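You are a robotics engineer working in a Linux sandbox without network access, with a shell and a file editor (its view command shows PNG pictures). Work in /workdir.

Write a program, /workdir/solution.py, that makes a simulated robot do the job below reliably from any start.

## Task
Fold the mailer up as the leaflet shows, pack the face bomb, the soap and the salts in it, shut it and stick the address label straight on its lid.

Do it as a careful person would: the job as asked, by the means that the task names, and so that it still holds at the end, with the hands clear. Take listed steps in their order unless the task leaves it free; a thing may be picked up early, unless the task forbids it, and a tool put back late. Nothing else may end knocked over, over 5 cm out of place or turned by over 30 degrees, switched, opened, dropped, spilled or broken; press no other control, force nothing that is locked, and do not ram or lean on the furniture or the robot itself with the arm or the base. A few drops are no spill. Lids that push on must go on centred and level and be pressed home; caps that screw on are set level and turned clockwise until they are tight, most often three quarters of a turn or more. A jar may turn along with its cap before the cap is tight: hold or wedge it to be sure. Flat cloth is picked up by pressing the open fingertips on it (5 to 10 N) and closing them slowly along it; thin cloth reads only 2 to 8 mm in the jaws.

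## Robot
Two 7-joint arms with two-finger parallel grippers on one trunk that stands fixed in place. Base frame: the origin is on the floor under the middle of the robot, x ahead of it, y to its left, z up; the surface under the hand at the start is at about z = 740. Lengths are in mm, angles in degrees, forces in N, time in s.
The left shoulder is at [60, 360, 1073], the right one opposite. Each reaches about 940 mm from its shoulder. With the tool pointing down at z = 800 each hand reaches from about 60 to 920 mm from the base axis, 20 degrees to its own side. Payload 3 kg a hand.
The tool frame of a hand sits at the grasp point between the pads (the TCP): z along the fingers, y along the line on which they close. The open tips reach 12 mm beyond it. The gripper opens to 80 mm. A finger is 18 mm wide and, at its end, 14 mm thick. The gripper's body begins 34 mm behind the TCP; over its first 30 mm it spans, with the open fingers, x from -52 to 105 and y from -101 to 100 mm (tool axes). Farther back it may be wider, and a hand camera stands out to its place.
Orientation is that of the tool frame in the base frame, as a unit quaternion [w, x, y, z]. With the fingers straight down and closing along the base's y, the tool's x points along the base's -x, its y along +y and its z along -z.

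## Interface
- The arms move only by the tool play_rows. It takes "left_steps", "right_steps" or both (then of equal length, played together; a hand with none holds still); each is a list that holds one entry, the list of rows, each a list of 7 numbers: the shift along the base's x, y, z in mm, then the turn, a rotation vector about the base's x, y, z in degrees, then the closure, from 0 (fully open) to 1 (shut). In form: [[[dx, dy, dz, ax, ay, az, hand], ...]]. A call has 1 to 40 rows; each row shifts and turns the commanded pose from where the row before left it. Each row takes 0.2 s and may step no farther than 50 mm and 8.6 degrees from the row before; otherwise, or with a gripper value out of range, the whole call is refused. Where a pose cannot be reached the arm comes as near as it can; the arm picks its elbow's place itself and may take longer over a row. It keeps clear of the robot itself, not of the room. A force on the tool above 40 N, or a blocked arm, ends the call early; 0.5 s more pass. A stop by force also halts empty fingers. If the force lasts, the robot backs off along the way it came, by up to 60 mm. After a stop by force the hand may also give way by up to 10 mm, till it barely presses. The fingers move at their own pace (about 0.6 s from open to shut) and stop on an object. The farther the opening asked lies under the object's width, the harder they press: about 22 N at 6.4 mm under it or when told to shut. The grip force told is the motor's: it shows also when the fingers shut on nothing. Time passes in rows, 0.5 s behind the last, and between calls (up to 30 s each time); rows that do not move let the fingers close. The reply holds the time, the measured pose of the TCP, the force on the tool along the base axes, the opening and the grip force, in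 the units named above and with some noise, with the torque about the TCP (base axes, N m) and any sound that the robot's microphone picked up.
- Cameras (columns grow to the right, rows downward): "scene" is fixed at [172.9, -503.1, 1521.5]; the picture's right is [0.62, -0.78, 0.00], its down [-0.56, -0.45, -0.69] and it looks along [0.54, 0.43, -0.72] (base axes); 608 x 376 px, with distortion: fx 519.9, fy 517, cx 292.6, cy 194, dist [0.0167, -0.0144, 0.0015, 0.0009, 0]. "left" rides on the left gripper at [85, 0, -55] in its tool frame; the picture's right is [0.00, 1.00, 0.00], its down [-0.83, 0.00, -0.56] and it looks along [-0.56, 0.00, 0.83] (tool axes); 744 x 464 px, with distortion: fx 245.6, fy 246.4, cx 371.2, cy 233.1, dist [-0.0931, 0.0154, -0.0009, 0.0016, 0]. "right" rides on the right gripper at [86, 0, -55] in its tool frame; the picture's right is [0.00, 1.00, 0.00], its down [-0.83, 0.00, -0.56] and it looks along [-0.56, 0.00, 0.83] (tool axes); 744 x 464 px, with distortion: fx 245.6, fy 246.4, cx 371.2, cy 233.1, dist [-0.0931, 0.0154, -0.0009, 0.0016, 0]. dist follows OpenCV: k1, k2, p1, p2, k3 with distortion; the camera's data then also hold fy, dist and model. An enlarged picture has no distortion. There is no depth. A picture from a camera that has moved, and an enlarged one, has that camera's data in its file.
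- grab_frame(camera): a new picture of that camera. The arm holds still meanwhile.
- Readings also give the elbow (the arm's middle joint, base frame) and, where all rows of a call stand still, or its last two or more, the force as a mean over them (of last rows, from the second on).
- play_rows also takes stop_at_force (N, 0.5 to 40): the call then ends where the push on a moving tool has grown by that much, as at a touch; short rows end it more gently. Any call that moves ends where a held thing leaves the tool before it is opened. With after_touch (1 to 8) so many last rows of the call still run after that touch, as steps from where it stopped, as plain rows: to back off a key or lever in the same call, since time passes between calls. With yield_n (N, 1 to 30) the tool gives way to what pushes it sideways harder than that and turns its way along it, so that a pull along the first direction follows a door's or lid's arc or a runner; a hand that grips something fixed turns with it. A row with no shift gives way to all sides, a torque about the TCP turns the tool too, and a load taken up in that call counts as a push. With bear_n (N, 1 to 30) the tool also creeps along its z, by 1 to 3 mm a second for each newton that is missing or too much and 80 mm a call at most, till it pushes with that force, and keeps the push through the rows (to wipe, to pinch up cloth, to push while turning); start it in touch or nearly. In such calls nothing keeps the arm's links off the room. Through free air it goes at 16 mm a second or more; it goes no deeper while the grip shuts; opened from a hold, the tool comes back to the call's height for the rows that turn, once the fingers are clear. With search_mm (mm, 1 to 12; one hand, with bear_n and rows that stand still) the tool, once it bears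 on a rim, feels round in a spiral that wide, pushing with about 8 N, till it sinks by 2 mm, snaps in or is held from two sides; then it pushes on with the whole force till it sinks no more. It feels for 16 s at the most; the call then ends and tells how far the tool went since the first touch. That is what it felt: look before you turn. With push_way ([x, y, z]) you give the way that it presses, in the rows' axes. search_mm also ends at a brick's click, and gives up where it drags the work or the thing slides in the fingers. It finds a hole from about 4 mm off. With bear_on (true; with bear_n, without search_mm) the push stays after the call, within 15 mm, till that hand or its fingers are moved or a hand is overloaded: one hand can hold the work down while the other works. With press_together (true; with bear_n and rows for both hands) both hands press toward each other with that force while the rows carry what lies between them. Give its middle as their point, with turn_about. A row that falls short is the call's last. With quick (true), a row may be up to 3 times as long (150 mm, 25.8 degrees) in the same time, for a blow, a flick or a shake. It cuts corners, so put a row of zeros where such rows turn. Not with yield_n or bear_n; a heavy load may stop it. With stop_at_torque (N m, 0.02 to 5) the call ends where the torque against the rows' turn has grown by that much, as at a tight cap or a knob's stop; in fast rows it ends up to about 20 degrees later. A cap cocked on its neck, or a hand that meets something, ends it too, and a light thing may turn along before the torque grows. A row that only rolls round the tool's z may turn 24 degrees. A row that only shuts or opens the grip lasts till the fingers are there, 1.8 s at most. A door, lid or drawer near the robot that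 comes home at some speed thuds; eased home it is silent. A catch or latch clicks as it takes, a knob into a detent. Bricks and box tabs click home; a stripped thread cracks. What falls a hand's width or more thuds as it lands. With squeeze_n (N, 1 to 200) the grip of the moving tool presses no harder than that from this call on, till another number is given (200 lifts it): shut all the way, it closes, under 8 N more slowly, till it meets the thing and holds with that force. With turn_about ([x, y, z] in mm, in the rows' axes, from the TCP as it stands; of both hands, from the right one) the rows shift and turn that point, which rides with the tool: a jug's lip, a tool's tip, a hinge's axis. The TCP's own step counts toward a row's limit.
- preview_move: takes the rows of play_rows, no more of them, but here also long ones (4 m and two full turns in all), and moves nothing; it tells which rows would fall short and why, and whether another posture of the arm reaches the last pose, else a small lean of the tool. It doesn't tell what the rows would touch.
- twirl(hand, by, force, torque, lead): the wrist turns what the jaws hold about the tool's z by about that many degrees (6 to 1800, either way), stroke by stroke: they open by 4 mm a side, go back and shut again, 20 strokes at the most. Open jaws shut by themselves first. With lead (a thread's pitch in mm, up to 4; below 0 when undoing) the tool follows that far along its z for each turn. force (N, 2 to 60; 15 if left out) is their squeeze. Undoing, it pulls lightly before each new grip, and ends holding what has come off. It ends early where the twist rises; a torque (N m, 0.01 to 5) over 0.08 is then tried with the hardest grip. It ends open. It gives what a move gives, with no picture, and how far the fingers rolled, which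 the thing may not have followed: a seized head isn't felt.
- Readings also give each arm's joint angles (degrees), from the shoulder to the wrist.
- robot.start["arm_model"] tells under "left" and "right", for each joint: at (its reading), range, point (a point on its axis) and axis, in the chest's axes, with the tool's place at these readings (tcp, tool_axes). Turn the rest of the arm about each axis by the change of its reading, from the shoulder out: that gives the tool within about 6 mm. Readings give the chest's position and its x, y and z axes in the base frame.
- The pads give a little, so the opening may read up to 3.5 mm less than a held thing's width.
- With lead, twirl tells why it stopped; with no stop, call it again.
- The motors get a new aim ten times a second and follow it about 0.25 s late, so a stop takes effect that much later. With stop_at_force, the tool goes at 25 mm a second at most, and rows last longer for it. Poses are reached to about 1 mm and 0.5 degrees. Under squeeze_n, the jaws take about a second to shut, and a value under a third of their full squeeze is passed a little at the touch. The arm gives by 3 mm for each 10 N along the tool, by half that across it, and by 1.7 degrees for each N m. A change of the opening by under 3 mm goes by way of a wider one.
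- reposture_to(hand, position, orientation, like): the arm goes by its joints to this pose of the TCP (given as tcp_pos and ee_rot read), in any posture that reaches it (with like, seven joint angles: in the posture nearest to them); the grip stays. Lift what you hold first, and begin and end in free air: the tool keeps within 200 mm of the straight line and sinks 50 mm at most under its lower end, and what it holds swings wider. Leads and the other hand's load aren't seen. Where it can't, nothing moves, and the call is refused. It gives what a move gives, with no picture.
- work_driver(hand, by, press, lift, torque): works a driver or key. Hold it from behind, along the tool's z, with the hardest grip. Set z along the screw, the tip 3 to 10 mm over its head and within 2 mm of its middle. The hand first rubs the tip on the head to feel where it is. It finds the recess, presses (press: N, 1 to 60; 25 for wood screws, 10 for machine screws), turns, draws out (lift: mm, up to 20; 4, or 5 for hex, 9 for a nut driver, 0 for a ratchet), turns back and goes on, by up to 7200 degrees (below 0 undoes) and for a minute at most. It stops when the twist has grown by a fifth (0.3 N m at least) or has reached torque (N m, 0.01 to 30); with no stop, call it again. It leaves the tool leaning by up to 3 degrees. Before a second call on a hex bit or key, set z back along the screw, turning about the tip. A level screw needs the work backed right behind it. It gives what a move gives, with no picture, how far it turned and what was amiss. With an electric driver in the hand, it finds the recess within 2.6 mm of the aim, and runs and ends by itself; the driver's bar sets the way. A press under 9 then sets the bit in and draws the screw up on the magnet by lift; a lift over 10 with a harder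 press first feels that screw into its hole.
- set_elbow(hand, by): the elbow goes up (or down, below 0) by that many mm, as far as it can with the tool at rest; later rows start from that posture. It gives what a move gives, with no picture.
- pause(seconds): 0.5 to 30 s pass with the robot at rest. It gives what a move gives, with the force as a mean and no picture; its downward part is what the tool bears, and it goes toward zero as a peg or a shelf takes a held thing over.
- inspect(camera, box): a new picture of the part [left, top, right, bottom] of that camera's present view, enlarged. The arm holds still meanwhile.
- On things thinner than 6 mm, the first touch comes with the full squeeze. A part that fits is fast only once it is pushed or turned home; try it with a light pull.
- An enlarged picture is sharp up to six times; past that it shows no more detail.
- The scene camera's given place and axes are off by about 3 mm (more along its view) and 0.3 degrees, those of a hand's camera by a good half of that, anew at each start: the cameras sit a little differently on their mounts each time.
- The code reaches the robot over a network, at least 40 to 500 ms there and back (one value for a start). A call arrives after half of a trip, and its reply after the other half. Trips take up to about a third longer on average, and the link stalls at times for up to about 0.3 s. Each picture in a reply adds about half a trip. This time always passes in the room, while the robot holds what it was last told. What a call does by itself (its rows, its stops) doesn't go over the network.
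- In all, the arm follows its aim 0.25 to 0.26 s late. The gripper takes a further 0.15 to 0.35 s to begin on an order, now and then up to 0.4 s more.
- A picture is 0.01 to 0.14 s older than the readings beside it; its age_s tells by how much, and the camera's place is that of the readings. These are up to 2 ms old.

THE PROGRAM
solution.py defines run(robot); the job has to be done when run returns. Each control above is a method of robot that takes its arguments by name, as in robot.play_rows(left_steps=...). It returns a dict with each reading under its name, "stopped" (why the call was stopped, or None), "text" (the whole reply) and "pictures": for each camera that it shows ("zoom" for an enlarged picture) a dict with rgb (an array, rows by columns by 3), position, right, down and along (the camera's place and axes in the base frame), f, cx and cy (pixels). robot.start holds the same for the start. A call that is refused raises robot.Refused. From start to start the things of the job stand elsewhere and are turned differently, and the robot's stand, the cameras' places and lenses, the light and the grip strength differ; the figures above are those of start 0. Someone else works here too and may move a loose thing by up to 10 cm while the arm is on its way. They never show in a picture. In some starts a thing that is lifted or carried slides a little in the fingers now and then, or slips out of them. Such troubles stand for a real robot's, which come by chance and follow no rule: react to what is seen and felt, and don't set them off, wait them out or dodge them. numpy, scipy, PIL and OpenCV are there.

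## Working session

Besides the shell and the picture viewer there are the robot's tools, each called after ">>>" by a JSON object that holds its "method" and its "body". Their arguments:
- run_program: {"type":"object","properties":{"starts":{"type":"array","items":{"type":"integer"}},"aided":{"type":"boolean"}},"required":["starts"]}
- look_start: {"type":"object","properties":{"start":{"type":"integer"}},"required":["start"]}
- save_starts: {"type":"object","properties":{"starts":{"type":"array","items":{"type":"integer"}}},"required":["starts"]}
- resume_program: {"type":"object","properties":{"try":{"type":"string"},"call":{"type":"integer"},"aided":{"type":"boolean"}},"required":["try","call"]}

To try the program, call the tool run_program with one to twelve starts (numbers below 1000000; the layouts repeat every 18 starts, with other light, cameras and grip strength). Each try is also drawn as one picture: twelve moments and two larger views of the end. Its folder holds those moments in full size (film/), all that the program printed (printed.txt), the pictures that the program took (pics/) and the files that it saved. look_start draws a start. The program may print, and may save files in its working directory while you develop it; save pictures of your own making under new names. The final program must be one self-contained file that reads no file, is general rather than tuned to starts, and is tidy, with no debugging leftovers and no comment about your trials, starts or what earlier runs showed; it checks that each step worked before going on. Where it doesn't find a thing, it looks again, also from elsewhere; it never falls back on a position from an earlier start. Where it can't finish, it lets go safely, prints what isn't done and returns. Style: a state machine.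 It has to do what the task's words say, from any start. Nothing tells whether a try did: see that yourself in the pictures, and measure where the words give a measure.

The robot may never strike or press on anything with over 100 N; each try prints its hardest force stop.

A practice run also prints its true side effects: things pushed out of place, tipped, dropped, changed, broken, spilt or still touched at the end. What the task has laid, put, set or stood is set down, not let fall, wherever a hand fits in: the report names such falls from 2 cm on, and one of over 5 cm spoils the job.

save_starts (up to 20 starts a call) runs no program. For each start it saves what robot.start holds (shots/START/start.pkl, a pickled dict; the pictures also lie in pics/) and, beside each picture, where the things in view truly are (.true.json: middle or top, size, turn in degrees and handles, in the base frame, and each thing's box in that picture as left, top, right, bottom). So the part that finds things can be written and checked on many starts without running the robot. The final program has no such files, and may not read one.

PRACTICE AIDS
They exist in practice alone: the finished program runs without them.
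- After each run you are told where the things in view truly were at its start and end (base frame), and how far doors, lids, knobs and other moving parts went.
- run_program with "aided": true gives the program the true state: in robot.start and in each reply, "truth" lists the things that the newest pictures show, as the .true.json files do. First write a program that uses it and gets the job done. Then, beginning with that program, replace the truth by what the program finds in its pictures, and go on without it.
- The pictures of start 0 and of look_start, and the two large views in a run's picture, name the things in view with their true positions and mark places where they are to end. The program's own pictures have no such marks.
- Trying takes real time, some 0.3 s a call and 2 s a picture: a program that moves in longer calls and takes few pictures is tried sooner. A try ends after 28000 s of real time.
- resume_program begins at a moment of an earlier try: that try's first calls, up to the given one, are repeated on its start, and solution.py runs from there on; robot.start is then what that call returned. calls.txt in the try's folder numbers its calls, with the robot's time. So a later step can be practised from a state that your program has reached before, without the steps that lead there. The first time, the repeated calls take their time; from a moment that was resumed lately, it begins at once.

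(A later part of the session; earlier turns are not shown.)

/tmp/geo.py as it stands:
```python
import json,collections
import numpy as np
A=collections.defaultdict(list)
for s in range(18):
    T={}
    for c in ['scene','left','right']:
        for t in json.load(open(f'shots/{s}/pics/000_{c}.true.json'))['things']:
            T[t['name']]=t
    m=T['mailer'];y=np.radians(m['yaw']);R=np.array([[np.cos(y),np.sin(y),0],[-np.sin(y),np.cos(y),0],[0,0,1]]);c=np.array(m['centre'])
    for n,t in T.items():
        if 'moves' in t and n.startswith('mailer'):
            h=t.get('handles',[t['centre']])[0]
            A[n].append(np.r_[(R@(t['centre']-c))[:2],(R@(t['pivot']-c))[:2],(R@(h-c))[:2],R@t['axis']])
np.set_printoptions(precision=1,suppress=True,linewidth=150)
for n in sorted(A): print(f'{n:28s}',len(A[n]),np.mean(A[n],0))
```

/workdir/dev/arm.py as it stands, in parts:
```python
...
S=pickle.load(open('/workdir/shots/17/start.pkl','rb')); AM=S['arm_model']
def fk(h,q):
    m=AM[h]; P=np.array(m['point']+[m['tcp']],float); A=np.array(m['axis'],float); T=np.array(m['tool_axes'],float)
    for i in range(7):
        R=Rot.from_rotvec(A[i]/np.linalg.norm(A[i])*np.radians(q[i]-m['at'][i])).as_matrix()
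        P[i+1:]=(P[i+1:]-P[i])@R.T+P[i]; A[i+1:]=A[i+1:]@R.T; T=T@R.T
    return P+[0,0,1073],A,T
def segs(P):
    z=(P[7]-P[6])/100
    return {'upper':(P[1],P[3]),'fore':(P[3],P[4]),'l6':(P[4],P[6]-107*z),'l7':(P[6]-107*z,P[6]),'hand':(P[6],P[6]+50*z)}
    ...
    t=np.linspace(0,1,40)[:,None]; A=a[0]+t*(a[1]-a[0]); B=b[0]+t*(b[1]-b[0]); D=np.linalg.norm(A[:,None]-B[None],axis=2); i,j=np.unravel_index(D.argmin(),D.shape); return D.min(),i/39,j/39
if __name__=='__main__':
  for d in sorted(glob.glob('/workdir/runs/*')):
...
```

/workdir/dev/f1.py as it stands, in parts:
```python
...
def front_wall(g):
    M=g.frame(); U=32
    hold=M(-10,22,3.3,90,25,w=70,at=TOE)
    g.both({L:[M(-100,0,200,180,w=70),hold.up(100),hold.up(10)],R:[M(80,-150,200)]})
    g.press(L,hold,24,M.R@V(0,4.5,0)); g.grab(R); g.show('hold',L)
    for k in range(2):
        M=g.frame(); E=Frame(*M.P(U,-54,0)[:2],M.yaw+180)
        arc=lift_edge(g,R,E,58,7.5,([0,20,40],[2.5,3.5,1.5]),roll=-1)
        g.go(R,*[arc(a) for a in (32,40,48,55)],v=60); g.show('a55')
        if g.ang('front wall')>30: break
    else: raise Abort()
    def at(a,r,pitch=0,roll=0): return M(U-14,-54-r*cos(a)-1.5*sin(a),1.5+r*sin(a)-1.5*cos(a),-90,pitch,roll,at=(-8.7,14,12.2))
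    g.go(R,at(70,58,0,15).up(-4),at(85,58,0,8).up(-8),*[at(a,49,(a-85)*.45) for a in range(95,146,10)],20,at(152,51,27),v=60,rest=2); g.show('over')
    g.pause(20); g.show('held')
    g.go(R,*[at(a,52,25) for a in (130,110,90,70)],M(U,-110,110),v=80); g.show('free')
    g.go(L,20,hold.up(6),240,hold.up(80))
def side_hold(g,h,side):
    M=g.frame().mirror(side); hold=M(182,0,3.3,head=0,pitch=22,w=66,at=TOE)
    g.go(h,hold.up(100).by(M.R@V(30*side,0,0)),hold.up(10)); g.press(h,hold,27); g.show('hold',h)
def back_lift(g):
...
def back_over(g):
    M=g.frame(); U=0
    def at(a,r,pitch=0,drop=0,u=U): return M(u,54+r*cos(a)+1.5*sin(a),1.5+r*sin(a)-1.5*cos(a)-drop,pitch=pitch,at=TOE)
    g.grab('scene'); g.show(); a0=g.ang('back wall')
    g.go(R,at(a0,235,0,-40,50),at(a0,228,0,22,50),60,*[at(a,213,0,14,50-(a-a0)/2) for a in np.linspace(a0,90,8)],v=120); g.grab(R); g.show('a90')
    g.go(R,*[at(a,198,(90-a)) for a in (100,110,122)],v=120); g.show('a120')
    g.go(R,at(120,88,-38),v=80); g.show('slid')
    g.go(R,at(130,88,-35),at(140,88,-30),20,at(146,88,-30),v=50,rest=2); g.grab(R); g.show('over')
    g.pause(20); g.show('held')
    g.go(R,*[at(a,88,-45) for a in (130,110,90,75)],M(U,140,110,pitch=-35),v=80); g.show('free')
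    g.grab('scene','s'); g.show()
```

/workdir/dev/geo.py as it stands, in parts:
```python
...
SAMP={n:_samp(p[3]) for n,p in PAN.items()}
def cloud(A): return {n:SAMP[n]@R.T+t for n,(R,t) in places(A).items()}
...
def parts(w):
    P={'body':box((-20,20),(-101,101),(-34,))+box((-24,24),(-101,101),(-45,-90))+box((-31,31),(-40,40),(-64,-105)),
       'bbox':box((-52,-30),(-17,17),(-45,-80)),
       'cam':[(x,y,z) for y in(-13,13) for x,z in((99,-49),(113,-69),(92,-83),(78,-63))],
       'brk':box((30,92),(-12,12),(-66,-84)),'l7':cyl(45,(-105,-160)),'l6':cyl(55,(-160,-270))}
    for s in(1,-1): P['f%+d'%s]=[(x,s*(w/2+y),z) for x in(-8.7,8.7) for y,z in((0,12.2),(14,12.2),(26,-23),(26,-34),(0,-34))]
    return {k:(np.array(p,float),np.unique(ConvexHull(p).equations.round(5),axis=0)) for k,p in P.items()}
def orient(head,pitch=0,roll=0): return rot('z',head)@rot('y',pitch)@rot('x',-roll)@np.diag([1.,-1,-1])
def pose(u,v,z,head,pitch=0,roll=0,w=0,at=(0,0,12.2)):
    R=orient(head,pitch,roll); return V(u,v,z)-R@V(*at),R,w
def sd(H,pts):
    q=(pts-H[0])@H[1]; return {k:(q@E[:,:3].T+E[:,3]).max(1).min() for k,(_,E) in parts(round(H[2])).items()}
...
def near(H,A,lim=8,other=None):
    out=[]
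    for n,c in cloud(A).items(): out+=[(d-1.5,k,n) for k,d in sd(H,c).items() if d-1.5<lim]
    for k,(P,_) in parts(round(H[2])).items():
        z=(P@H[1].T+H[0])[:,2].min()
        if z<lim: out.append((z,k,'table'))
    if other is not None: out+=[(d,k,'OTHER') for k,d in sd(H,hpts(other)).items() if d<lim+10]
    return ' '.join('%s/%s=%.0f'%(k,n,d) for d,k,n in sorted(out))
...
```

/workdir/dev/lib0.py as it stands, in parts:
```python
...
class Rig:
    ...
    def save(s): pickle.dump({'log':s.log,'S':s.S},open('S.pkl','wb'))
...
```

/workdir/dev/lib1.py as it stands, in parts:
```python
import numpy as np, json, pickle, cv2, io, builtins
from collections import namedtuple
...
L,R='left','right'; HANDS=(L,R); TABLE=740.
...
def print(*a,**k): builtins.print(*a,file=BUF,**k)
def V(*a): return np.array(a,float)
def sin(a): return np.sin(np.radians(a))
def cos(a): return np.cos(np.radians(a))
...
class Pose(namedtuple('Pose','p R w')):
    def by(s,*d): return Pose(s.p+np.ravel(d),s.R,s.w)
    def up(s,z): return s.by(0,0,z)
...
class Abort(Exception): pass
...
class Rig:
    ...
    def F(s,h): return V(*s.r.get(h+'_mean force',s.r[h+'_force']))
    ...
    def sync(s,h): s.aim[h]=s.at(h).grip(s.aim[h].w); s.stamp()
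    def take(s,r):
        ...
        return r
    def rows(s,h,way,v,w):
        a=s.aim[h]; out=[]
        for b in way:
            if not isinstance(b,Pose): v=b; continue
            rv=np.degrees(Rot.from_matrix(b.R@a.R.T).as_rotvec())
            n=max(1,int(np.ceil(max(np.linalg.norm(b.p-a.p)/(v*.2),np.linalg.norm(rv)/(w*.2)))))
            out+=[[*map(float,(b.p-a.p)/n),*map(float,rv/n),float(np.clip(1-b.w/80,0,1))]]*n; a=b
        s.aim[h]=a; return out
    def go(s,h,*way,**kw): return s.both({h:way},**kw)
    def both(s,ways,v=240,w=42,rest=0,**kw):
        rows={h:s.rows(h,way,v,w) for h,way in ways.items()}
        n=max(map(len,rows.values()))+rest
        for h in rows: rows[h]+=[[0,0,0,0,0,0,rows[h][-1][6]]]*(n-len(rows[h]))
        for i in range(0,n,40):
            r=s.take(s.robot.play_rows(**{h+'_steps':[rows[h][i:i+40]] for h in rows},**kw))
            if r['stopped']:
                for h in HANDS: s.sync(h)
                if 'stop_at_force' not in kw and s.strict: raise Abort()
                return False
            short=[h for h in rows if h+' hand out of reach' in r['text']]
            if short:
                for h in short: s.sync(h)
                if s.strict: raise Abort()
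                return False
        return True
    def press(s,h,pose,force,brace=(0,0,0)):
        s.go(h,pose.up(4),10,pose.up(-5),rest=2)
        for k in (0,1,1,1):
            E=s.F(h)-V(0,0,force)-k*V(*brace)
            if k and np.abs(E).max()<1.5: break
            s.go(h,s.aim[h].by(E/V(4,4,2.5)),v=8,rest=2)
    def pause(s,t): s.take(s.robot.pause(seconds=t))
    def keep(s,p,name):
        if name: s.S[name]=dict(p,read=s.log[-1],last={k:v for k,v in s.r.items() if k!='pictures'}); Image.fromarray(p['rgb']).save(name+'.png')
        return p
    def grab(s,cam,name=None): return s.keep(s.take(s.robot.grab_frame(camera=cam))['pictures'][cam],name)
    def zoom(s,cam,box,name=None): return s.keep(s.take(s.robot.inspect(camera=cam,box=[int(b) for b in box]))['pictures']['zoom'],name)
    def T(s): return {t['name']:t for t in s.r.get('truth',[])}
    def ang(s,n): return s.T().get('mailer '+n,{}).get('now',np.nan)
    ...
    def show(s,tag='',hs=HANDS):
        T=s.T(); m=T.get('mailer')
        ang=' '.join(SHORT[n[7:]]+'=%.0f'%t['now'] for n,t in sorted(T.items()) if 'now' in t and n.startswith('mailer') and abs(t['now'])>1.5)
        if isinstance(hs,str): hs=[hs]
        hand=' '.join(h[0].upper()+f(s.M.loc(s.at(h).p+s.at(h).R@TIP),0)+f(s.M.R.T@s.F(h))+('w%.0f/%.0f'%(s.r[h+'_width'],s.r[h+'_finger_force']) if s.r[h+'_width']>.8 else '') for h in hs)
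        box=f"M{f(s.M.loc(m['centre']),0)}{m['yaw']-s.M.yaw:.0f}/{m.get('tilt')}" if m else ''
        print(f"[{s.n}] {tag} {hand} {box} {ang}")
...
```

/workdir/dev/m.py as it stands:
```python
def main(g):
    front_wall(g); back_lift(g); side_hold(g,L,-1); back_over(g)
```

```bash
cd /workdir/dev; cat > t.py <<'E'
from arm import *
import geo
def q2R(q): return Rot.from_quat([q[1],q[2],q[3],q[0]]).as_matrix()
def H(e,h): return np.array(e[h+'_tcp_pos']),q2R(e[h+'_ee_rot']),e[h+'_width']
def pp(Hh):
    out={}
    for k,(P,_) in geo.parts(round(Hh[2])).items():
        if k in('l6',): continue
        i,j=np.triu_indices(len(P),1); out[k]=np.vstack([P[i]*t+P[j]*(1-t) for t in np.linspace(0,1,9)])@Hh[1].T+Hh[0]
    return out
from scipy.spatial import cKDTree
for d in sorted(glob.glob('/workdir/runs/*')):
    try: log=pickle.load(open(d+'/S.pkl','rb'))['log']
    except Exception as e: continue
    best={}
    for e in log:
        if not isinstance(e,dict) or 'left_joint angles' not in e: continue
        if np.linalg.norm(np.array(e['left_tcp_pos'])-e['right_tcp_pos'])>260: continue
        a=pp(H(e,'left')); b=pp(H(e,'right'))
        D=sorted((cKDTree(a[i]).query(b[j])[0].min(),i,j) for i in a for j in b)
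        t=np.linspace(0,1,40)[:,None]
        sa=segs(fk('left',e['left_joint angles'])[0]); sb=segs(fk('right',e['right_joint angles'])[0])
        E=sorted([(cKDTree(a[i]).query(sb[j][0]*t+sb[j][1]*(1-t))[0].min(),i,j) for i in a for j in('fore','l6','l7') if i!='l7']+[(cKDTree(b[i]).query(sa[j][0]*t+sa[j][1]*(1-t))[0].min(),j,i) for i in b for j in('fore','l6','l7') if i!='l7'])
        s=' '.join('%s/%s=%.0f'%(i,j,x) for x,i,j in D[:3]+E[:3])
        if 'meet' in e['text']: print(d[-11:],'MEET',s)
        else:
            for k,x in(('h',D[0][0]),('l',E[0][0])):
                if k not in best or x<best[k][0]: best[k]=(x,s)
    for s in {b[1] for b in best.values()}: print(d[-11:],'ok',s)
E
python3 t.py
```

```text
/005_start0 ok f+1/f+1=98 f+1/f-1=106 f-1/f+1=111 l7/f+1=189 f+1/l7=206 f-1/l7=215
/006_start2 ok bbox/bbox=62 body/bbox=78 bbox/body=78 l7/bbox=124 bbox/l7=138 l7/body=142
/006_start2 ok bbox/bbox=61 body/bbox=74 bbox/body=74 bbox/l7=132 l7/bbox=132 body/l7=143
/007_start2 ok bbox/bbox=55 body/bbox=71 bbox/body=74 l7/bbox=121 bbox/l7=125 l7/body=134
/007_start2 ok bbox/bbox=59 bbox/body=66 body/bbox=69 bbox/l7=119 l7/bbox=126 body/l7=127
/008_start2 ok body/bbox=54 body/l7=68 body/body=75 body/l7=109 f-1/l7=144 body/l6=147
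009_start12 MEET bbox/bbox=14 bbox/body=35 bbox/l7=38 bbox/l7=76 l7/bbox=87 body/l7=97
009_start12 MEET bbox/bbox=14 bbox/body=35 bbox/l7=38 bbox/l7=76 l7/bbox=86 body/l7=97
009_start12 ok bbox/bbox=18 bbox/body=39 bbox/l7=42 bbox/l7=80 l7/bbox=90 body/l7=101
010_start12 ok body/body=54 bbox/bbox=75 body/f+1=82 l7/bbox=133 bbox/l7=151 l7/body=152
011_start12 ok bbox/bbox=31 bbox/body=51 l7/bbox=52 l7/bbox=88 bbox/l7=106 l7/body=113
011_start12 ok bbox/bbox=26 body/bbox=48 bbox/body=48 l7/bbox=90 bbox/l7=101 l7/body=113
012_start12 ok bbox/bbox=19 bbox/body=42 body/bbox=43 bbox/l7=87 l7/bbox=94 body/l7=108
/013_start0 ok body/body=47 body/l7=104 l7/body=105 body/l7=149 l7/body=149 body/l6=189
014_start12 ok bbox/bbox=8 bbox/body=29 body/bbox=29 l7/bbox=74 bbox/l7=83 l7/body=98
015_start12 ok bbox/bbox=20 body/bbox=41 l7/bbox=42 l7/bbox=80 bbox/l7=92 l7/body=102
016_start12 ok bbox/bbox=22 body/bbox=43 l7/bbox=44 l7/bbox=82 bbox/l7=95 l7/body=105
017_start12 ok bbox/bbox=8 bbox/body=29 body/bbox=33 bbox/l7=71 l7/bbox=79 body/l7=91
/019_start2 ok bbox/bbox=53 l7/bbox=71 body/bbox=74 l7/bbox=111 bbox/l7=122 l7/body=134
/021_start6 ok cam/bbox=49 cam/l7=50 cam/body=58 cam/l7=93 brk/l7=110 cam/l6=121
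/022_start6 ok cam/bbox=19 brk/bbox=33 cam/body=34 cam/l7=77 brk/l7=93 l7/bbox=123
025_start17 ok cam/body=11 cam/l7=12 brk/l7=26 cam/l7=55 brk/l7=70 cam/l6=101
026_start17 ok cam/body=6 brk/body=22 cam/bbox=40 cam/l7=83 brk/l7=92 l7/bbox=105
026_start17 ok cam/body=10 cam/l7=13 brk/body=26 cam/l7=55 brk/l7=70 cam/l6=102
027_start17 MEET bbox/bbox=37 body/bbox=51 bbox/body=57 l7/bbox=99 bbox/l7=110 fore/body=113
027_start17 ok bbox/bbox=53 body/bbox=65 bbox/body=73 l7/bbox=118 bbox/l7=127 fore/body=128
```

```bash
cd /workdir/dev; python3 - <<'E'
s=open('lib1.py').read()
s=s.replace("    def press(s,","""    def check(s,ways):
        rows={}; n=max(map(len,ways.values()))
        for h,way in ways.items():
            a=s.aim[h]; rows[h]=[]
            for b in list(way)+[way[-1]]*(n-len(way)):
                rows[h].append([*map(float,b.p-a.p),*map(float,np.degrees(Rot.from_matrix(b.R@a.R.T).as_rotvec())),float(np.clip(1-b.w/80,0,1))]); a=b
        s.n+=1
        return s.robot.preview_move(**{h+'_steps':[r] for h,r in rows.items()})['text']
    def press(s,""")
open('lib1.py','w').write(s)
s=open('f1.py').read()
a=s.index("        g.go(R,*[arc(a) for a in (32,40"); b=s.index("    g.pause(20); g.show('held')\n    g.go(R,*[at(a,52")
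s=s[:a]+"""        if g.ang('front wall')>15: break
    else: raise Abort()
    def at(a,r,pitch=0,roll=0,gap=0): return M(U-14,-54-r*cos(a)-(1.5+gap)*sin(a),1.5+r*sin(a)-(1.5+gap)*cos(a),-90,pitch,roll,at=(-8.7,14,12.2))
    g.go(R,at(31,56,8,23),at(37,56,18,23),at(44,55,28,20,1),v=60); g.show('a44')
    g.go(R,at(55,50,33,10,1),at(65,49,35,0),*[at(a,49,35) for a in range(75,126,10)],v=60); g.show('a125')
    g.go(R,at(135,49,33),at(145,50,31),20,at(152,51,30),v=60,rest=2); g.show('over')
"""+s[b:]
s=s.replace("at(a,52,25) for a in (130,110,90,70)","at(a,52,35) for a in (130,110,90,70)")
open('f1.py','w').write(s)
E
./mk lib1.py f1.py m.py
```

```text
(no output)
```

>>> {"method": "run_program", "body": {"starts": [17], "aided": true}}

```text
start 17: the program ran to its end; ended at 57 s after 17 calls; force stops 1, the hardest at 40 N; side effects: order box is still touched; picture: runs/028_start17/film.png
truly, at the start (base frame, mm): mailer middle [548.0, -18.0, 741.0], turned -97.0 degrees; face bomb middle [472.0, 265.0, 756.0], turned -139.0 degrees; mailer inside top [552.0, -18.0, 743.0], turned -97.0 degrees; soap middle [556.0, 278.0, 754.0], turned -81.0 degrees; salts middle [640.0, 292.0, 755.0], turned -81.0 degrees; address label middle [600.0, -459.0, 815.0], turned -70.0 degrees; mailer right wall top middle [530.0, -177.0, 741.0], turned to 0.0 degrees (shut 90.0, open 0.0); mailer right inner wall middle [526.0, -208.0, 741.0], turned to 0.0 degrees (shut 90.0, open 0.0); mailer right outer wall middle [533.0, -144.0, 741.0], turned to -0.0 degrees (shut 90.0, open 0.0); mailer right front ear middle [453.0, -126.0, 741.0], turned to -0.0 degrees (shut 90.0, open 0.0); mailer right back ear middle [616.0, -145.0, 741.0], turned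 to 0.0 degrees (shut 90.0, open 0.0); mailer right lid wing middle [700.0, -144.0, 741.0], turned to 0.0 degrees (shut 90.0, open 0.0); mailer front wall middle [466.0, -8.0, 741.0], turned to 0.0 degrees (shut 90.0, open 0.0); mailer back wall middle [631.0, -27.0, 741.0], turned to -0.0 degrees (shut 90.0, open 0.0); order pan middle [556.0, 278.0, 745.0], turned -81.0 degrees; mailer lid middle [712.0, -37.0, 741.0], turned to -0.0 degrees (shut 90.0, open 0.0)
truly, at the end (base frame, mm): mailer middle [550.0, -18.0, 741.0], turned -95.0 degrees; face bomb middle [472.0, 265.0, 756.0], turned -139.0 degrees; mailer inside top [554.0, -19.0, 743.0], turned -95.0 degrees; soap middle [556.0, 278.0, 754.0], turned -81.0 degrees; salts middle [640.0, 292.0, 755.0], turned -81.0 degrees; address label middle [600.0, -459.0, 815.0], turned -70.0 degrees; mailer back wall middle [633.0, -26.0, 742.0], turned to 0.1 degrees (shut 90.0, open 0.0); mailer front wall middle [495.0, -13.0, 770.0], turned to 86.7 degrees (shut 90.0, open 0.0); mailer left outer wall middle [562.0, 109.0, 742.0], turned to 0.3 degrees (shut 90.0, open 0.0); mailer left back ear middle [642.0, 92.0, 742.0], turned to 0.0 degrees (shut 90.0, open 0.0); mailer left front ear middle [501.0, 105.0, 769.0], turned to -11.4 degrees (shut 90.0, open 0.0); mailer right outer wall middle [539.0, -145.0, 742.0], turned to 0.0 degrees (shut 90.0, open 0.0); mailer right front ear middle [480.0, -131.0, 769.0], turned to -11.4 degrees (shut 90.0, open 0.0); mailer right back ear middle [621.0, -144.0, 742.0], turned to 0.0 degrees (shut 90.0, open 0.0); mailer lid middle [714.0, -33.0, 742.0], turned to -0.2 degrees (shut 90.0, open 0.0); mailer left wall top middle [565.0, 141.0, 742.0], turned to -0.0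 degrees (shut 90.0, open 0.0)
truly, parts that move: mailer right wall top turns from 90 (shut) to 0 (open) degrees: 0 at the start, 0 to 0 on the way, -0 at the end; mailer right inner wall turns from 90 (shut) to 0 (open) degrees: 0 at the start, 0 to 0 on the way, 0 at the end; mailer right outer wall turns from 90 (shut) to 0 (open) degrees: -0 at the start, -0 to 0.1 on the way, 0 at the end; mailer right front ear turns from 90 (shut) to 0 (open) degrees: -0 at the start, -25.1 to -0 on the way, -11.4 at the end; mailer right back ear turns from 90 (shut) to 0 (open) degrees: 0 at the start, 0 to 0 on the way, 0 at the end; mailer right lid wing turns from 90 (shut) to 0 (open) degrees: 0 at the start, 0 to 0 on the way, 0 at the end; mailer front wall turns from 90 (shut) to 0 (open) degrees: 0 at the start, 0 to 145.3 on the way, 86.7 at the end; mailer back wall turns from 90 (shut) to 0 (open) degrees: -0 at the start, -0 to 0.2 on the way, 0.1 at the end
```

```bash
cd /workdir; ./last
```

```text
/workdir/runs/028_start17
[7] hold L(-10,15,6)(1.0,3.8,22.6)w70/0 M(-0,1,1)0/0 
[10] in3.8 L(-10,13,6)(1.1,4.3,22.7)w70/0 R(31,-122,0)(-0.7,-6.8,1.0) M(0,-1,1)0/0 
[11] z26 L(-10,14,6)(1.6,4.8,21.7)w70/0 R(31,-116,19)(0.9,-9.8,-1.7) M(0,0,1)1/0 F=22
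[12] a44 L(-11,15,6)(1.7,7.4,21.2)w70/0 R(31,-107,31)(-1.1,-9.0,1.8) M(-0,2,1)1/0 F=35
[13] a125 L(-10,15,6)(1.3,7.1,22.0)w70/0 R(32,-36,39)(-2.2,-2.1,2.5) M(1,2,1)2/0 F=119
[14] over L(-10,15,6)(1.0,7.4,20.9)w70/0 R(32,-22,26)(0.0,-7.2,10.2) M(1,2,1)2/0 F=144 feL=-18 feR=-18
[15] held L(-10,15,6)(1.1,7.2,21.1)w70/0 R(32,-21,25)(-1.8,-5.4,7.3) M(1,2,1)2/0 F=145 feL=-25 feR=-25
[16] free L(-11,15,6)(1.6,5.8,22.3)w70/0 R(32,-111,110)(0.2,-0.3,0.1) M(1,2,1)2/0 F=87 feL=-11 feR=-11
   STOP 17 stopped in row 3 (left hand): the force on the tool passed its limit at 40 N (the readings are from 
[17] ABORT L(-10,15,7)(-0.4,0.2,1.0)w70/0 R(32,-110,110)(-0.2,-0.5,0.0) M(-0,1,1)2/0 F=87 feL=-11 feR=-11
```

```bash
cd /workdir/dev; python3 - <<'E'
s=open('lib1.py').read()
s=s.replace("    def pause(s,","""    def ease(s,h,*way):
        a=s.aim[h].by(s.F(h)/V(4,4,2.6)); s.go(h,12,a,a.up(4),240,*way)
    def pause(s,""")
open('lib1.py','w').write(s)
s=open('f1.py').read()
s=s.replace("g.go(L,20,hold.up(6),240,","g.ease(L,")
open('f1.py','w').write(s)
E
cat > m.py <<'E'
def main(g):
    g.ease(L,g.aim[L].up(80)); back_lift(g); side_hold(g,L,-1); back_over(g)
E
./mk lib1.py f1.py m.py @28:16
```

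```text
028_start17 16 55.9
```

>>> {"method": "resume_program", "body": {"try": "028_start17", "call": 16, "aided": true}}

```text
start 17: the program ran to its end; ended at 84 s after 14 calls; force stops 1, the hardest at 40 N; side effects: order box is still touched; picture: runs/029_start17/film.png
truly, at the start (base frame, mm): mailer middle [548.0, -18.0, 741.0], turned -97.0 degrees; face bomb middle [472.0, 265.0, 756.0], turned -139.0 degrees; mailer inside top [552.0, -18.0, 743.0], turned -97.0 degrees; soap middle [556.0, 278.0, 754.0], turned -81.0 degrees; salts middle [640.0, 292.0, 755.0], turned -81.0 degrees; address label middle [600.0, -459.0, 815.0], turned -70.0 degrees; mailer right wall top middle [530.0, -177.0, 741.0], turned to 0.0 degrees (shut 90.0, open 0.0); mailer right inner wall middle [526.0, -208.0, 741.0], turned to 0.0 degrees (shut 90.0, open 0.0); mailer right outer wall middle [533.0, -144.0, 741.0], turned to -0.0 degrees (shut 90.0, open 0.0); mailer right front ear middle [453.0, -126.0, 741.0], turned to -0.0 degrees (shut 90.0, open 0.0); mailer right back ear middle [616.0, -145.0, 741.0], turned to 0.0 degrees (shut 90.0, open 0.0); mailer right lid wing middle [700.0, -144.0, 741.0], turned to 0.0 degrees (shut 90.0, open 0.0); mailer front wall middle [466.0, -8.0, 741.0], turned to 0.0 degrees (shut 90.0, open 0.0); mailer back wall middle [631.0, -27.0, 741.0], turned to -0.0 degrees (shut 90.0, open 0.0); order pan middle [556.0, 278.0, 745.0], turned -81.0 degrees; mailer lid middle [712.0, -37.0, 741.0], turned to -0.0 degrees (shut 90.0, open 0.0)
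truly, at the end (base frame, mm): mailer middle [547.0, -17.0, 742.0], turned -96.0 degrees; address label middle [600.0, -459.0, 815.0], turned -70.0 degrees; mailer front wall middle [491.0, -12.0, 770.0], turned to 86.6 degrees (shut 90.0, open 0.0); mailer tuck flap middle [771.0, -40.0, 817.0], turned to 1.4 degrees (shut 90.0, open 0.0); mailer back wall middle [628.0, -26.0, 750.0], turned to 17.3 degrees (shut 90.0, open 0.0); mailer left outer wall middle [560.0, 109.0, 742.0], turned to 0.5 degrees (shut 90.0, open 0.0); mailer lid middle [702.0, -33.0, 782.0], turned to 8.8 degrees (shut 90.0, open 0.0); mailer right outer wall middle [534.0, -144.0, 742.0], turned to 0.2 degrees (shut 90.0, open 0.0); mailer left front ear middle [499.0, 106.0, 769.0], turned to -11.4 degrees (shut 90.0, open 0.0); mailer right front ear middle [474.0, -129.0, 769.0], turned to -11.4 degrees (shut 90.0, open 0.0); mailer right lid wing middle [692.0, -141.0, 782.0], turned to -0.0 degrees (shut 90.0, open 0.0); mailer left inner wall middle [566.0, 173.0, 742.0], turned to -0.0 degrees (shut 90.0, open 0.0); mailer right inner wall middle [527.0, -208.0, 742.0], turned to -0.0 degrees (shut 90.0, open 0.0); mailer left lid wing middle [714.0, 74.0, 782.0], turned to -0.0 degrees (shut 90.0, open 0.0); mailer leaflet middle [1012.0, -52.0, 873.0], turned -85.0 degrees; order pan middle [556.0, 278.0, 745.0], turned -81.0 degrees
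truly, parts that move: mailer right wall top turns from 90 (shut) to 0 (open) degrees: 0 at the start, 0 to 0 on the way, -0 at the end; mailer right inner wall turns from 90 (shut) to 0 (open) degrees: 0 at the start, 0 to 0 on the way, -0 at the end; mailer right outer wall turns from 90 (shut) to 0 (open) degrees: -0 at the start, -0 to 0.2 on the way, 0.2 at the end; mailer right front ear turns from 90 (shut) to 0 (open) degrees: -0 at the start, -25.1 to -0 on the way, -11.4 at the end; mailer right back ear turns from 90 (shut) to 0 (open) degrees: 0 at the start, 0 to 0 on the way, 0 at the end; mailer right lid wing turns from 90 (shut) to 0 (open) degrees: 0 at the start, 0 to 0 on the way, -0 at the end; mailer front wall turns from 90 (shut) to 0 (open) degrees: 0 at the start, 0 to 145.3 on the way, 86.6 at the end; mailer back wall turns from 90 (shut) to 0 (open) degrees: -0 at the start, -0 to 47.6 on the way, 17.3 at the end
```

```bash
cd /workdir; ./last
```

```text
/workdir/runs/029_start17
[25] hold L(1,-6,4)(0.8,-3.2,17.9)w70/0 M(1,1,1)0/0 F=87 feL=-11 feR=-11
[26] in1.5 L(0,-7,4)(1.9,-1.8,17.1)w70/0 R(50,277,3)(-1.4,3.9,0.1) M(0,-1,1)-1/0 F=87 feL=-11 feR=-11
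[27] z26 L(0,-8,4)(0.8,-3.4,18.5)w70/0 R(49,275,24)(-0.9,5.4,0.8) M(0,-1,1)-1/0 B=4 F=87 feL=-11 lid=4 feR=-11
[28] a30 L(0,-8,4)(0.9,-3.1,18.1)w70/0 R(50,249,104)(0.0,3.3,0.1) M(0,-1,1)-1/0 B=16 F=87 feL=-11 lid=14 feR=-11 flap=5
[29] a70 L(0,-8,4)(0.5,-2.3,16.4)w70/0 R(49,138,200)(-1.1,2.0,2.2) M(0,-1,1)-1/0 B=48 F=87 feL=-11 lid=27 feR=-11 flap=5
   STOP 30 stopped in row 10 (left hand): the force on the tool passed its limit at 40 N (the readings are from
[30] ABORT L(-1,-7,4)(-1.1,-0.1,0.0)w70/0 R(47,247,106)(-2.7,-2.5,1.3) M(-1,-1,2)-1/0 B=17 F=87 feL=-11 lid=9 feR=-11
```

```bash
cd /workdir/dev; tail -3 ../runs/029_start17/calls.txt | cut -c1-200; python3 - <<'E'
import pickle
log=pickle.load(open('../runs/029_start17/S.pkl','rb'))['log']; print(log[-1]['text'][:700])
s=open('lib1.py').read()
a=s.index("    def rows(s,"); b=s.index("    def check(s,")
s=s[:a]+'''    def rows(s,h,way,v,w):
        a=s.aim[h]; out=[]
        for b in way:
            if not isinstance(b,Pose): v=b; continue
            rv=Rot.from_matrix(b.R@a.R.T).as_rotvec()
            n=max(1,int(np.ceil(max(np.linalg.norm(b.p-a.p)/(v*.2),np.degrees(np.linalg.norm(rv))/(w*.2)))))
            out+=[Pose(a.p+(b.p-a.p)*t,Rot.from_rotvec(rv*t).as_matrix()@a.R,b.w) for t in np.arange(1,n+1)/n]; a=b
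        return out
    def play(s,aims,**kw):
        step=lambda a,b:[*map(float,b.p-a.p),*map(float,np.degrees(Rot.from_matrix(b.R@a.R.T).as_rotvec())),float(np.clip(1-b.w/80,0,1))]
        steps={h+'_steps':[[step(a,b) for a,b in zip([s.aim[h]]+way,way)]] for h,way in aims.items()}
        s.aim.update({h:way[-1] for h,way in aims.items()})
        return s.take(s.robot.play_rows(**steps,**kw))
    def go(s,h,*way,**kw): return s.both({h:way},**kw)
    def both(s,ways,v=240,w=42,rest=0,jolts=2,**kw):
        rows={h:s.rows(h,way,v,w) for h,way in ways.items()}
        n=max(map(len,rows.values()))+rest
        for h in rows: rows[h]+=rows[h][-1:]*(n-len(rows[h]))
        i=0
        while i<n:
            r=s.play({h:rows[h][i:i+40] for h in rows},**kw)
            if r['stopped']:
                still={h:[s.aim[h]] for h in HANDS if h not in rows}
                for h in HANDS: s.sync(h)
                if 'stop_at_force' in kw: return False
                found=re.search(r'row (\\d+)',r['stopped']); jolts-=1
                if not found or jolts<0: raise Abort()
                i=max(0,i+int(found[1])-3); s.show('jolt')
                if still: s.both(still,v=12,rest=1,jolts=jolts)
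                s.both({h:[rows[h][i]] for h in rows},v=30,jolts=jolts); continue
            short=[h for h in rows if h+' hand out of reach' in r['text']]
            if short:
                for h in short: s.sync(h)
                if s.strict: raise Abort()
                return False
            i+=40
        return True
'''+s[b:]
s=s.replace("io, builtins","io, builtins, re")
open('lib1.py','w').write(s)
s=open('f1.py').read()
s=s.replace("""g.show(); a0=g.ang('back wall')
    g.go(R,at(a0,235,0,-40,50),at(a0,228,0,22,50),60,*[at(a,213,0,14,50-(a-a0)/2) for a in np.linspace(a0,90,8)],v=120)""","""g.show()
    g.go(R,at(18,228,8,-70,50),at(18,228,8,14,50),60,*[at(a,213,np.interp(a,[30,50],[8,0]),14,50-(a-30)/2) for a in np.linspace(30,90,8)],v=120)""")
open('f1.py','w').write(s)
E
./mk lib1.py f1.py m.py @28:16
```

```text
28 80.1 s play_rows
29 81.7 s play_rows
30 84.2 s play_rows
clock: 84.2
left_tcp_pos: [539.7, -16.1, 756.5]
left_ee_rot: [0.052, 0.047, 0.998, -0.003]
left_force: [0.0, 1.1, 0.0]
left_torque: [-0.11, 0.01, 0.02]
left_width: 70.0
left_finger_force: 0.1
left_joint angles: [46.3, 39.7, -7.4, 114.9, 3.5, 21.0, 32.2]
left_elbow: [246.9, 174.7, 1264.5]
right_tcp_pos: [788.1, -91.3, 857.4]
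right_ee_rot: [0.074, 0.028, 0.979, 0.189]
right_force: [-2.3, 2.9, 1.3]
right_torque: [-0.25, -0.12, -0.07]
right_width: 0.0
right_finger_force: 31.6
right_joint angles: [-23.6, 71.4, 60.3, 78.5, -51.3, 45.6, 40.6]
right_elbow: [373.3, -419.4, 1136.0]
right joints allow a turn about the tool's z of: [120.0, -250.0]
chest position: [-0.5, 1.0, 1072.9]
chest axes: [[1.0, 0
028_start17 16 55.9
```

>>> {"method": "resume_program", "body": {"try": "028_start17", "call": 16, "aided": true}}

```text
start 17: the program ran to its end; ended at 136 s after 30 calls; force stops 0; side effects: order box left inner is still touched; picture: runs/030_start17/film.png
truly, at the start (base frame, mm): mailer middle [548.0, -18.0, 741.0], turned -97.0 degrees; face bomb middle [472.0, 265.0, 756.0], turned -139.0 degrees; mailer inside top [552.0, -18.0, 743.0], turned -97.0 degrees; soap middle [556.0, 278.0, 754.0], turned -81.0 degrees; salts middle [640.0, 292.0, 755.0], turned -81.0 degrees; address label middle [600.0, -459.0, 815.0], turned -70.0 degrees; mailer right wall top middle [530.0, -177.0, 741.0], turned to 0.0 degrees (shut 90.0, open 0.0); mailer right inner wall middle [526.0, -208.0, 741.0], turned to 0.0 degrees (shut 90.0, open 0.0); mailer right outer wall middle [533.0, -144.0, 741.0], turned to -0.0 degrees (shut 90.0, open 0.0); mailer right front ear middle [453.0, -126.0, 741.0], turned to -0.0 degrees (shut 90.0, open 0.0); mailer right back ear middle [616.0, -145.0, 741.0], turned to 0.0 degrees (shut 90.0, open 0.0); mailer right lid wing middle [700.0, -144.0, 741.0], turned to 0.0 degrees (shut 90.0, open 0.0); mailer front wall middle [466.0, -8.0, 741.0], turned to 0.0 degrees (shut 90.0, open 0.0); mailer back wall middle [631.0, -27.0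, 741.0], turned to -0.0 degrees (shut 90.0, open 0.0); order pan middle [556.0, 278.0, 745.0], turned -81.0 degrees; mailer lid middle [712.0, -37.0, 741.0], turned to -0.0 degrees (shut 90.0, open 0.0)
truly, at the end (base frame, mm): mailer middle [546.0, -18.0, 742.0], turned -96.0 degrees; face bomb middle [472.0, 265.0, 756.0], turned -139.0 degrees; address label middle [600.0, -459.0, 815.0], turned -70.0 degrees; mailer lid middle [601.0, -24.0, 851.0], turned to 13.2 degrees (shut 90.0, open 0.0); mailer left outer wall middle [558.0, 109.0, 742.0], turned to -0.0 degrees (shut 90.0, open 0.0); mailer back wall middle [603.0, -24.0, 770.0], turned to 82.9 degrees (shut 90.0, open 0.0); mailer left back ear middle [615.0, 94.0, 769.0], turned to -0.8 degrees (shut 90.0, open 0.0); mailer left front ear middle [497.0, 105.0, 769.0], turned to -11.3 degrees (shut 90.0, open 0.0); mailer tuck flap middle [592.0, -23.0, 929.0], turned to 0.8 degrees (shut 90.0, open 0.0); mailer right lid wing middle [590.0, -131.0, 852.0], turned to -0.0 degrees (shut 90.0, open 0.0); mailer left lid wing middle [612.0, 84.0, 852.0], turned to -0.0 degrees (shut 90.0, open 0.0); order pan middle [556.0, 278.0, 745.0], turned -81.0 degrees; mailer right back ear middle [592.0, -142.0, 769.0], turned to -0.8 degrees (shut 90.0, open 0.0); mailer front wall middle [490.0, -13.0, 770.0], turned to 86.5 degrees (shut 90.0, open 0.0); mailer right outer wall middle [533.0, -145.0, 742.0], turned to 0.0 degrees (shut 90.0, open 0.0); mailer right front ear middle [474.0, -130.0, 769.0], turned to -11.3 degrees (shut 90.0, open 0.0)
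truly, parts that move: mailer right wall top turns from 90 (shut) to 0 (open) degrees: 0 at the start, 0 to 0 on the way, -0 at the end; mailer right inner wall turns from 90 (shut) to 0 (open) degrees: 0 at the start, 0 to 0 on the way, -0 at the end; mailer right outer wall turns from 90 (shut) to 0 (open) degrees: -0 at the start, -0.3 to 0.1 on the way, 0 at the end; mailer right front ear turns from 90 (shut) to 0 (open) degrees: -0 at the start, -11.4 to -0 on the way, -11.3 at the end; mailer right back ear turns from 90 (shut) to 0 (open) degrees: 0 at the start, -0.8 to 0 on the way, -0.8 at the end; mailer right lid wing turns from 90 (shut) to 0 (open) degrees: 0 at the start, 0 to 0 on the way, -0 at the end; mailer front wall turns from 90 (shut) to 0 (open) degrees: 0 at the start, 0 to 86.7 on the way, 86.5 at the end; mailer back wall turns from 90 (shut) to 0 (open) degrees: -0 at the start, -0 to 139.1 on the way, 82.9 at the end
```

```bash
cd /workdir; ./last
```

```text
/workdir/runs/030_start17
[25] hold L(1,-6,4)(0.8,-3.2,17.9)w70/0 M(1,1,1)0/0 F=87 feL=-11 feR=-11
[27] in2.1 L(0,-7,4)(0.8,-3.1,18.0)w70/0 R(49,277,3)(-0.1,4.0,0.1) M(0,0,1)0/0 F=87 feL=-11 feR=-11
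[28] z26 L(0,-8,4)(0.4,-4.0,18.6)w70/0 R(50,275,24)(-0.8,7.0,0.7) M(0,-1,1)-1/0 B=4 F=87 feL=-11 lid=4 feR=-11
[29] a30 L(0,-8,4)(0.5,-3.8,17.4)w70/0 R(49,249,104)(-0.2,4.2,0.9) M(0,-1,1)-1/0 B=16 F=87 feL=-11 lid=14 feR=-11 flap=5
[30] a70 L(0,-8,4)(-0.0,-2.9,17.2)w70/0 R(50,138,199)(-1.1,1.9,2.7) M(-1,-1,1)0/0 B=45 F=87 feL=-11 lid=30 feR=-11 flap=5
[31] free L(0,-7,4)(0.5,-3.8,17.9)w70/0 R(120,239,222)(0.2,-0.4,-0.3) M(0,-1,1)-1/0 B=16 F=87 feL=-11 lid=10 feR=-11
[37] hold L(-174,1,6)(1.1,0.2,27.0)w66/1 M(2,-1,2)0/0 B=15 F=87 feL=-11 lid=10 feR=-11
[38]  L(-176,1,6)(1.1,0.2,27.0)w66/1 R(119,239,222)(0.4,0.1,0.2) M(0,0,2)0/0 B=15 F=87 feL=-11 lid=10 feR=-11
[40] a90 L(-176,1,6)(-0.2,0.3,26.8)w66/0 R(20,63,202)(1.0,0.6,0.5) M(-1,-2,3)-1/1 B=68 F=86 feL=-11 lid=28 flap=4
[41] a120 L(-176,1,6)(0.6,-2.5,29.1)w66/0 R(-1,-43,167)(1.2,0.7,1.2) M(-1,-2,2)-1/0 B=102 F=86 feL=-11 lid=25 flap=3
[42] slid L(-176,1,6)(-0.4,-2.0,28.0)w66/0 R(1,17,75)(-0.2,0.8,2.7) M(-1,-2,2)-1/0 B=112 F=86 feL=-11 lid=19
[44] over L(-176,1,6)(-0.5,-2.0,27.9)w66/0 R(-0,-11,51)(2.5,2.0,5.3) M(-1,-2,1)-1/0 B=138 F=86 beL=-4 feL=-11 lid=19
[45] held L(-176,1,6)(-0.6,-2.1,27.8)w66/0 R(-0,-12,50)(1.3,1.5,3.3) M(-1,-2,2)-1/0 B=139 F=86 beL=-7 feL=-11 lid=19
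   > 46 right hand out of reach, approached as far as the arm can: row 8 (row 8: the arm is stretched; short by 9.0 mm and 0.0 degrees)
[46] ABORT L(-176,1,6)(-0.4,-2.1,27.8)w66/0 R(1,75,84)(-0.2,-0.2,-0.5) M(-1,-2,2)-1/0 B=83 feL=-11 lid=13
```

```bash
cd /workdir; ls runs/030_start17/film runs/030_start17/pics | head -40; python3 -c "
from PIL import Image
im=Image.open('runs/030_start17/film.png'); im.crop((0,400,1280,1000)).save('pics/m.png')"
```

```text
runs/030_start17/film:
00_53s.png
01_58s.png
02_63s.png
03_76s.png
04_81s.png
05_86s.png
06_92s.png
07_98s.png
08_99s.png
09_113s.png
10_134s.png
11_136s.png

runs/030_start17/pics:
036_left.json
036_left.png
054_scene.json
054_scene.png
057_right.json
057_right.png
062_right.json
062_right.png
```

View /workdir/pics/m.png

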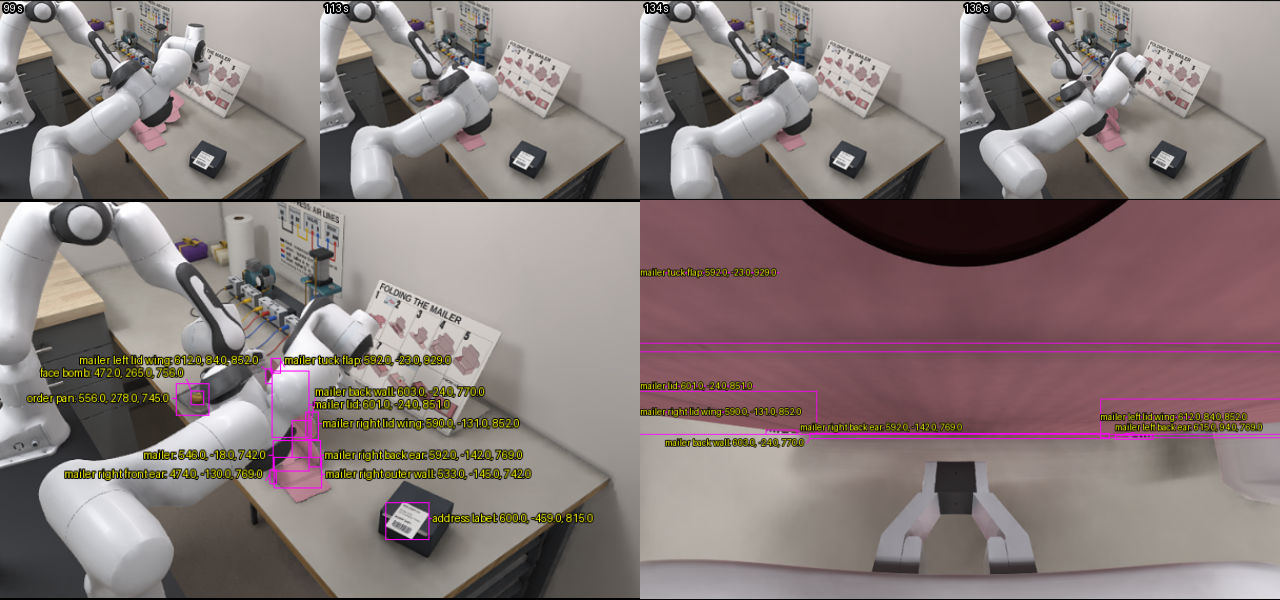

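```bash
cd /workdir/dev
cat > t.py <<'E'
from geo import *
np.set_printoptions(precision=0,suppress=True)
def touch(A,n,c,nrm,**o):
    pts=cloud(A)[n]
    for d in np.arange(45,-20,-.5):
        H=pose(*(c+d*nrm),**o); s=sd(H,pts)
        if min(s['f+1'],s['f-1'])<1.5: break
    q=(pts-H[0])@H[1]; dd=np.min([(q@E[:,:3].T+E[:,3]).max(1) for k,(_,E) in parts(round(H[2])).items() if k[0]=='f'],0)
    return c+d*nrm,H,SAMP[n][dd.argmin()][:2]
def rep(H,A,n): return ' '.join(x for x in near(H,A,9).split() if not(x[0]=='f' and '/'+n in x))
if __name__=='__main__':
  for e,hd,pi,z,r in[(-12,-90,0,22,42),(15,-80,0,22,40),(40,-70,0,22,38),(65,-60,0,22,36),(90,-60,0,22,33),(115,-70,0,22,28),(140,-80,0,22,26),(160,-90,0,22,26)]:
    A=dict(front=90,back=78,lid=13,feR=e); t=np.radians(e)
    p,H,k=touch(A,'feR',V(95+r*np.cos(t),-54+r*np.sin(t),z),V(np.sin(t),-np.cos(t),0),head=hd,pitch=pi)
    print(e,p,hd,pi,k,rep(H,A,'feR'))
  for B,e,hd,pi,z,r in[(75,0,0,45,35,42),(90,10,0,45,35,40),(92,35,-15,45,35,34),(92,60,-35,42,33,33),(90,85,-60,36,33,32),(88,110,-80,30,30,28),(85,135,-90,27,28,26),(82,160,-90,27,28,26)]:
    A=dict(front=90,back=B,lid=13,beR=e,feR=0); t=np.radians(e)
    p,H,k=touch(A,'beR',V(95+r*np.cos(t),54-r*np.sin(t),z),V(np.sin(t),np.cos(t),0),head=hd,pitch=pi)
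    print(e,p,hd,pi,k,rep(H,A,'beR'))
E
python3 t.py
```

```text
-12 [134. -74.  22.] -90 0 [145. -74.] body/front=7
15 [137. -56.  22.] -80 0 [ 109. -109.] body/front=7
40 [136. -44.  22.] -70 0 [ 112. -109.] body/front=7
65 [132. -31.  22.] -60 0 [ 115. -108.] body/front=7
90 [122. -21.  22.] -60 0 [ 123. -106.] body/front=7
115 [108. -17.  22.] -70 0 [ 116. -108.] body/front=7
140 [ 91. -18.  22.] -80 0 [ 129. -102.] body/front=7
160 [ 76. -29.  22.] -90 0 [138. -98.] body/front=7
0 [137.  83.  35.] 0 45 [134. 100.] bbox/wingR=2 cam/table=8
10 [137.  64.  35.] 0 45 [136.  99.] bbox/wingR=4 cam/table=8
35 [132.  48.  35.] -15 45 [133. 100.] bbox/wingR=-3 cam/table=8
60 [125.  33.  33.] -35 42 [134. 100.] bbox/wingR=-6 body/feR=-2 cam/inR=8 body/front=8
85 [115.  24.  33.] -60 36 [134. 100.] body/front=-2 bbox/wingR=1 body/feR=7
110 [102.  22.  30.] -80 30 [134. 100.] bbox/wingR=3 bbox/lid=7
135 [87. 25. 28.] -90 27 [128.  84.] bbox/wingR=5 bbox/lid=5
160 [74. 36. 28.] -90 27 [134.  84.] bbox/lid=-0 bbox/wingR=-0 brk/front=8
```

```bash
cd /workdir/dev; cp t.py tch.py; cat > t.py <<'E'
from tch import *
from scipy.optimize import minimize
import geo
def clr(H,C,skip):
    m=[]
    for n,c in C:
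        s=sd(H,c); m+=[d-1.5 for k,d in s.items() if not(k[0]=='f' and n==skip)]
    m+=[(P@H[1].T+H[0])[:,2].min()-3 for P,_ in parts(0).values()]
    m=np.array(m); return -3*np.log(np.exp(-m/3).sum())
for fe in(-10,95):
  x=V(0,48,0,36); print('fe',fe)
  for B,e,r in[(75,0,42),(90,10,42),(92,25,40),(92,45,38),(92,65,36),(90,85,33),(88,110,30),(85,135,27),(82,160,26)]:
    A=dict(front=90,back=B,lid=13,beR=e,feR=fe); t=np.radians(e); CC=cloud(A)
    rest=np.vstack([CC[n] for n in('front','back','lid','wingR','feR')]); rest=rest[rest[:,0]>-30][::2]
    C=[('o',rest),('beR',CC['beR'])]; nrm=V(np.sin(t),np.cos(t),0); c=V(95+r*np.cos(t),54-r*np.sin(t),0)
    def mk(y):
        R=orient(*y[:3]); d=8.7*abs(R[:,0]@nrm)+16*abs(R[:,1]@nrm)+1.5
        return pose(*(c+d*nrm+V(0,0,y[3])),*y[:3])
    def cost(y):
        H=mk(y); low=min((parts(0)[k][0]@H[1].T+H[0])[:,2].min() for k in('f+1','f-1'))
        return -min(12,clr(H,C,'beR'))+max(0,y[3]-36)*2+(((y-x)/V(14,10,10,5))**2).sum()
    x=minimize(cost,x,method='Powell',options=dict(maxfev=250,xtol=.5,ftol=.01)).x
    p,H,k=touch(A,'beR',c+V(0,0,x[3]),nrm,head=x[0],pitch=x[1],roll=x[2])
    print(e,p,x[:3],k,rep(H,A,'beR'))
E
time python3 t.py
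```

```text
fe -10
0 [137.  83.  36.] [ 1. 46.  0.] [133. 100.] bbox/wingR=2 cam/table=8
10 [139.  62.  36.] [ 3. 39. 13.] [137.  98.] 
25 [137.  49.  36.] [ 4. 36. 23.] [137.  98.] 
45 [129.  34.  36.] [ 1. 35. 31.] [136.  99.] bbox/wingR=5 body/wingR=8
65 [119.  25.  36.] [-9. 35. 32.] [134.  99.] bbox/wingR=-2 body/wingR=-1
85 [106.  22.  35.] [-24.  38.  39.] [136.  99.] bbox/wingR=-5 body/wingR=-3 body/table=2 cam/inR=2 cam/table=6
110 [96. 22. 35.] [-29.  39.  41.] [116.  87.] bbox/wingR=-7 body/wingR=-6 body/table=-2 cam/inR=-1 cam/table=2 f-1/back=6 brk/inR=8
135 [85. 25. 35.] [-32.  40.  41.] [113.  87.] body/wingR=-11 bbox/wingR=-9 body/table=-2 cam/inR=-1 cam/table=1 f-1/back=2 bbox/lid=4 brk/inR=8
160 [74. 36. 36.] [-56.  43.  28.] [113.  87.] bbox/wingR=-6 body/wingR=-1 cam/inR=1 cam/topR=1 f-1/back=4 cam/outR=4 bbox/lid=4 cam/table=4
fe 95
0 [137.  83.  36.] [ 1. 46.  0.] [133. 100.] bbox/wingR=2 cam/table=8
10 [139.  62.  36.] [ 3. 39. 13.] [137.  98.] 
25 [137.  49.  36.] [ 4. 36. 23.] [137.  98.] 
45 [129.  34.  36.] [ 1. 35. 31.] [136.  99.] bbox/wingR=5 body/wingR=8
65 [119.  25.  36.] [-9. 35. 32.] [134.  99.] bbox/wingR=-2 body/wingR=-1
85 [106.  22.  35.] [-24.  38.  39.] [136.  99.] bbox/wingR=-5 body/wingR=-3 body/table=2 cam/inR=2 cam/table=6
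110 [96. 22. 36.] [-26.  40.  41.] [116.  87.] bbox/wingR=-7 body/wingR=-7 cam/inR=-2 body/table=-1 cam/table=1 f-1/back=6 brk/inR=7
135 [85. 25. 36.] [-32.  40.  42.] [116.  87.] body/wingR=-11 bbox/wingR=-9 cam/inR=-2 body/table=-2 cam/table=0 f-1/back=2 bbox/lid=4 brk/inR=7
160 [76. 31. 35.] [-38.  43.  38.] [ 95. 100.] bbox/wingR=-12 body/wingR=-11 cam/inR=-4 cam/table=-3 f-1/back=-0 bbox/lid=2 body/table=3 l7/wingR=4 brk/inR=5 f-1/wingR=8
real	0m4.142s
user	0m3.938s
sys	0m0.130s
```

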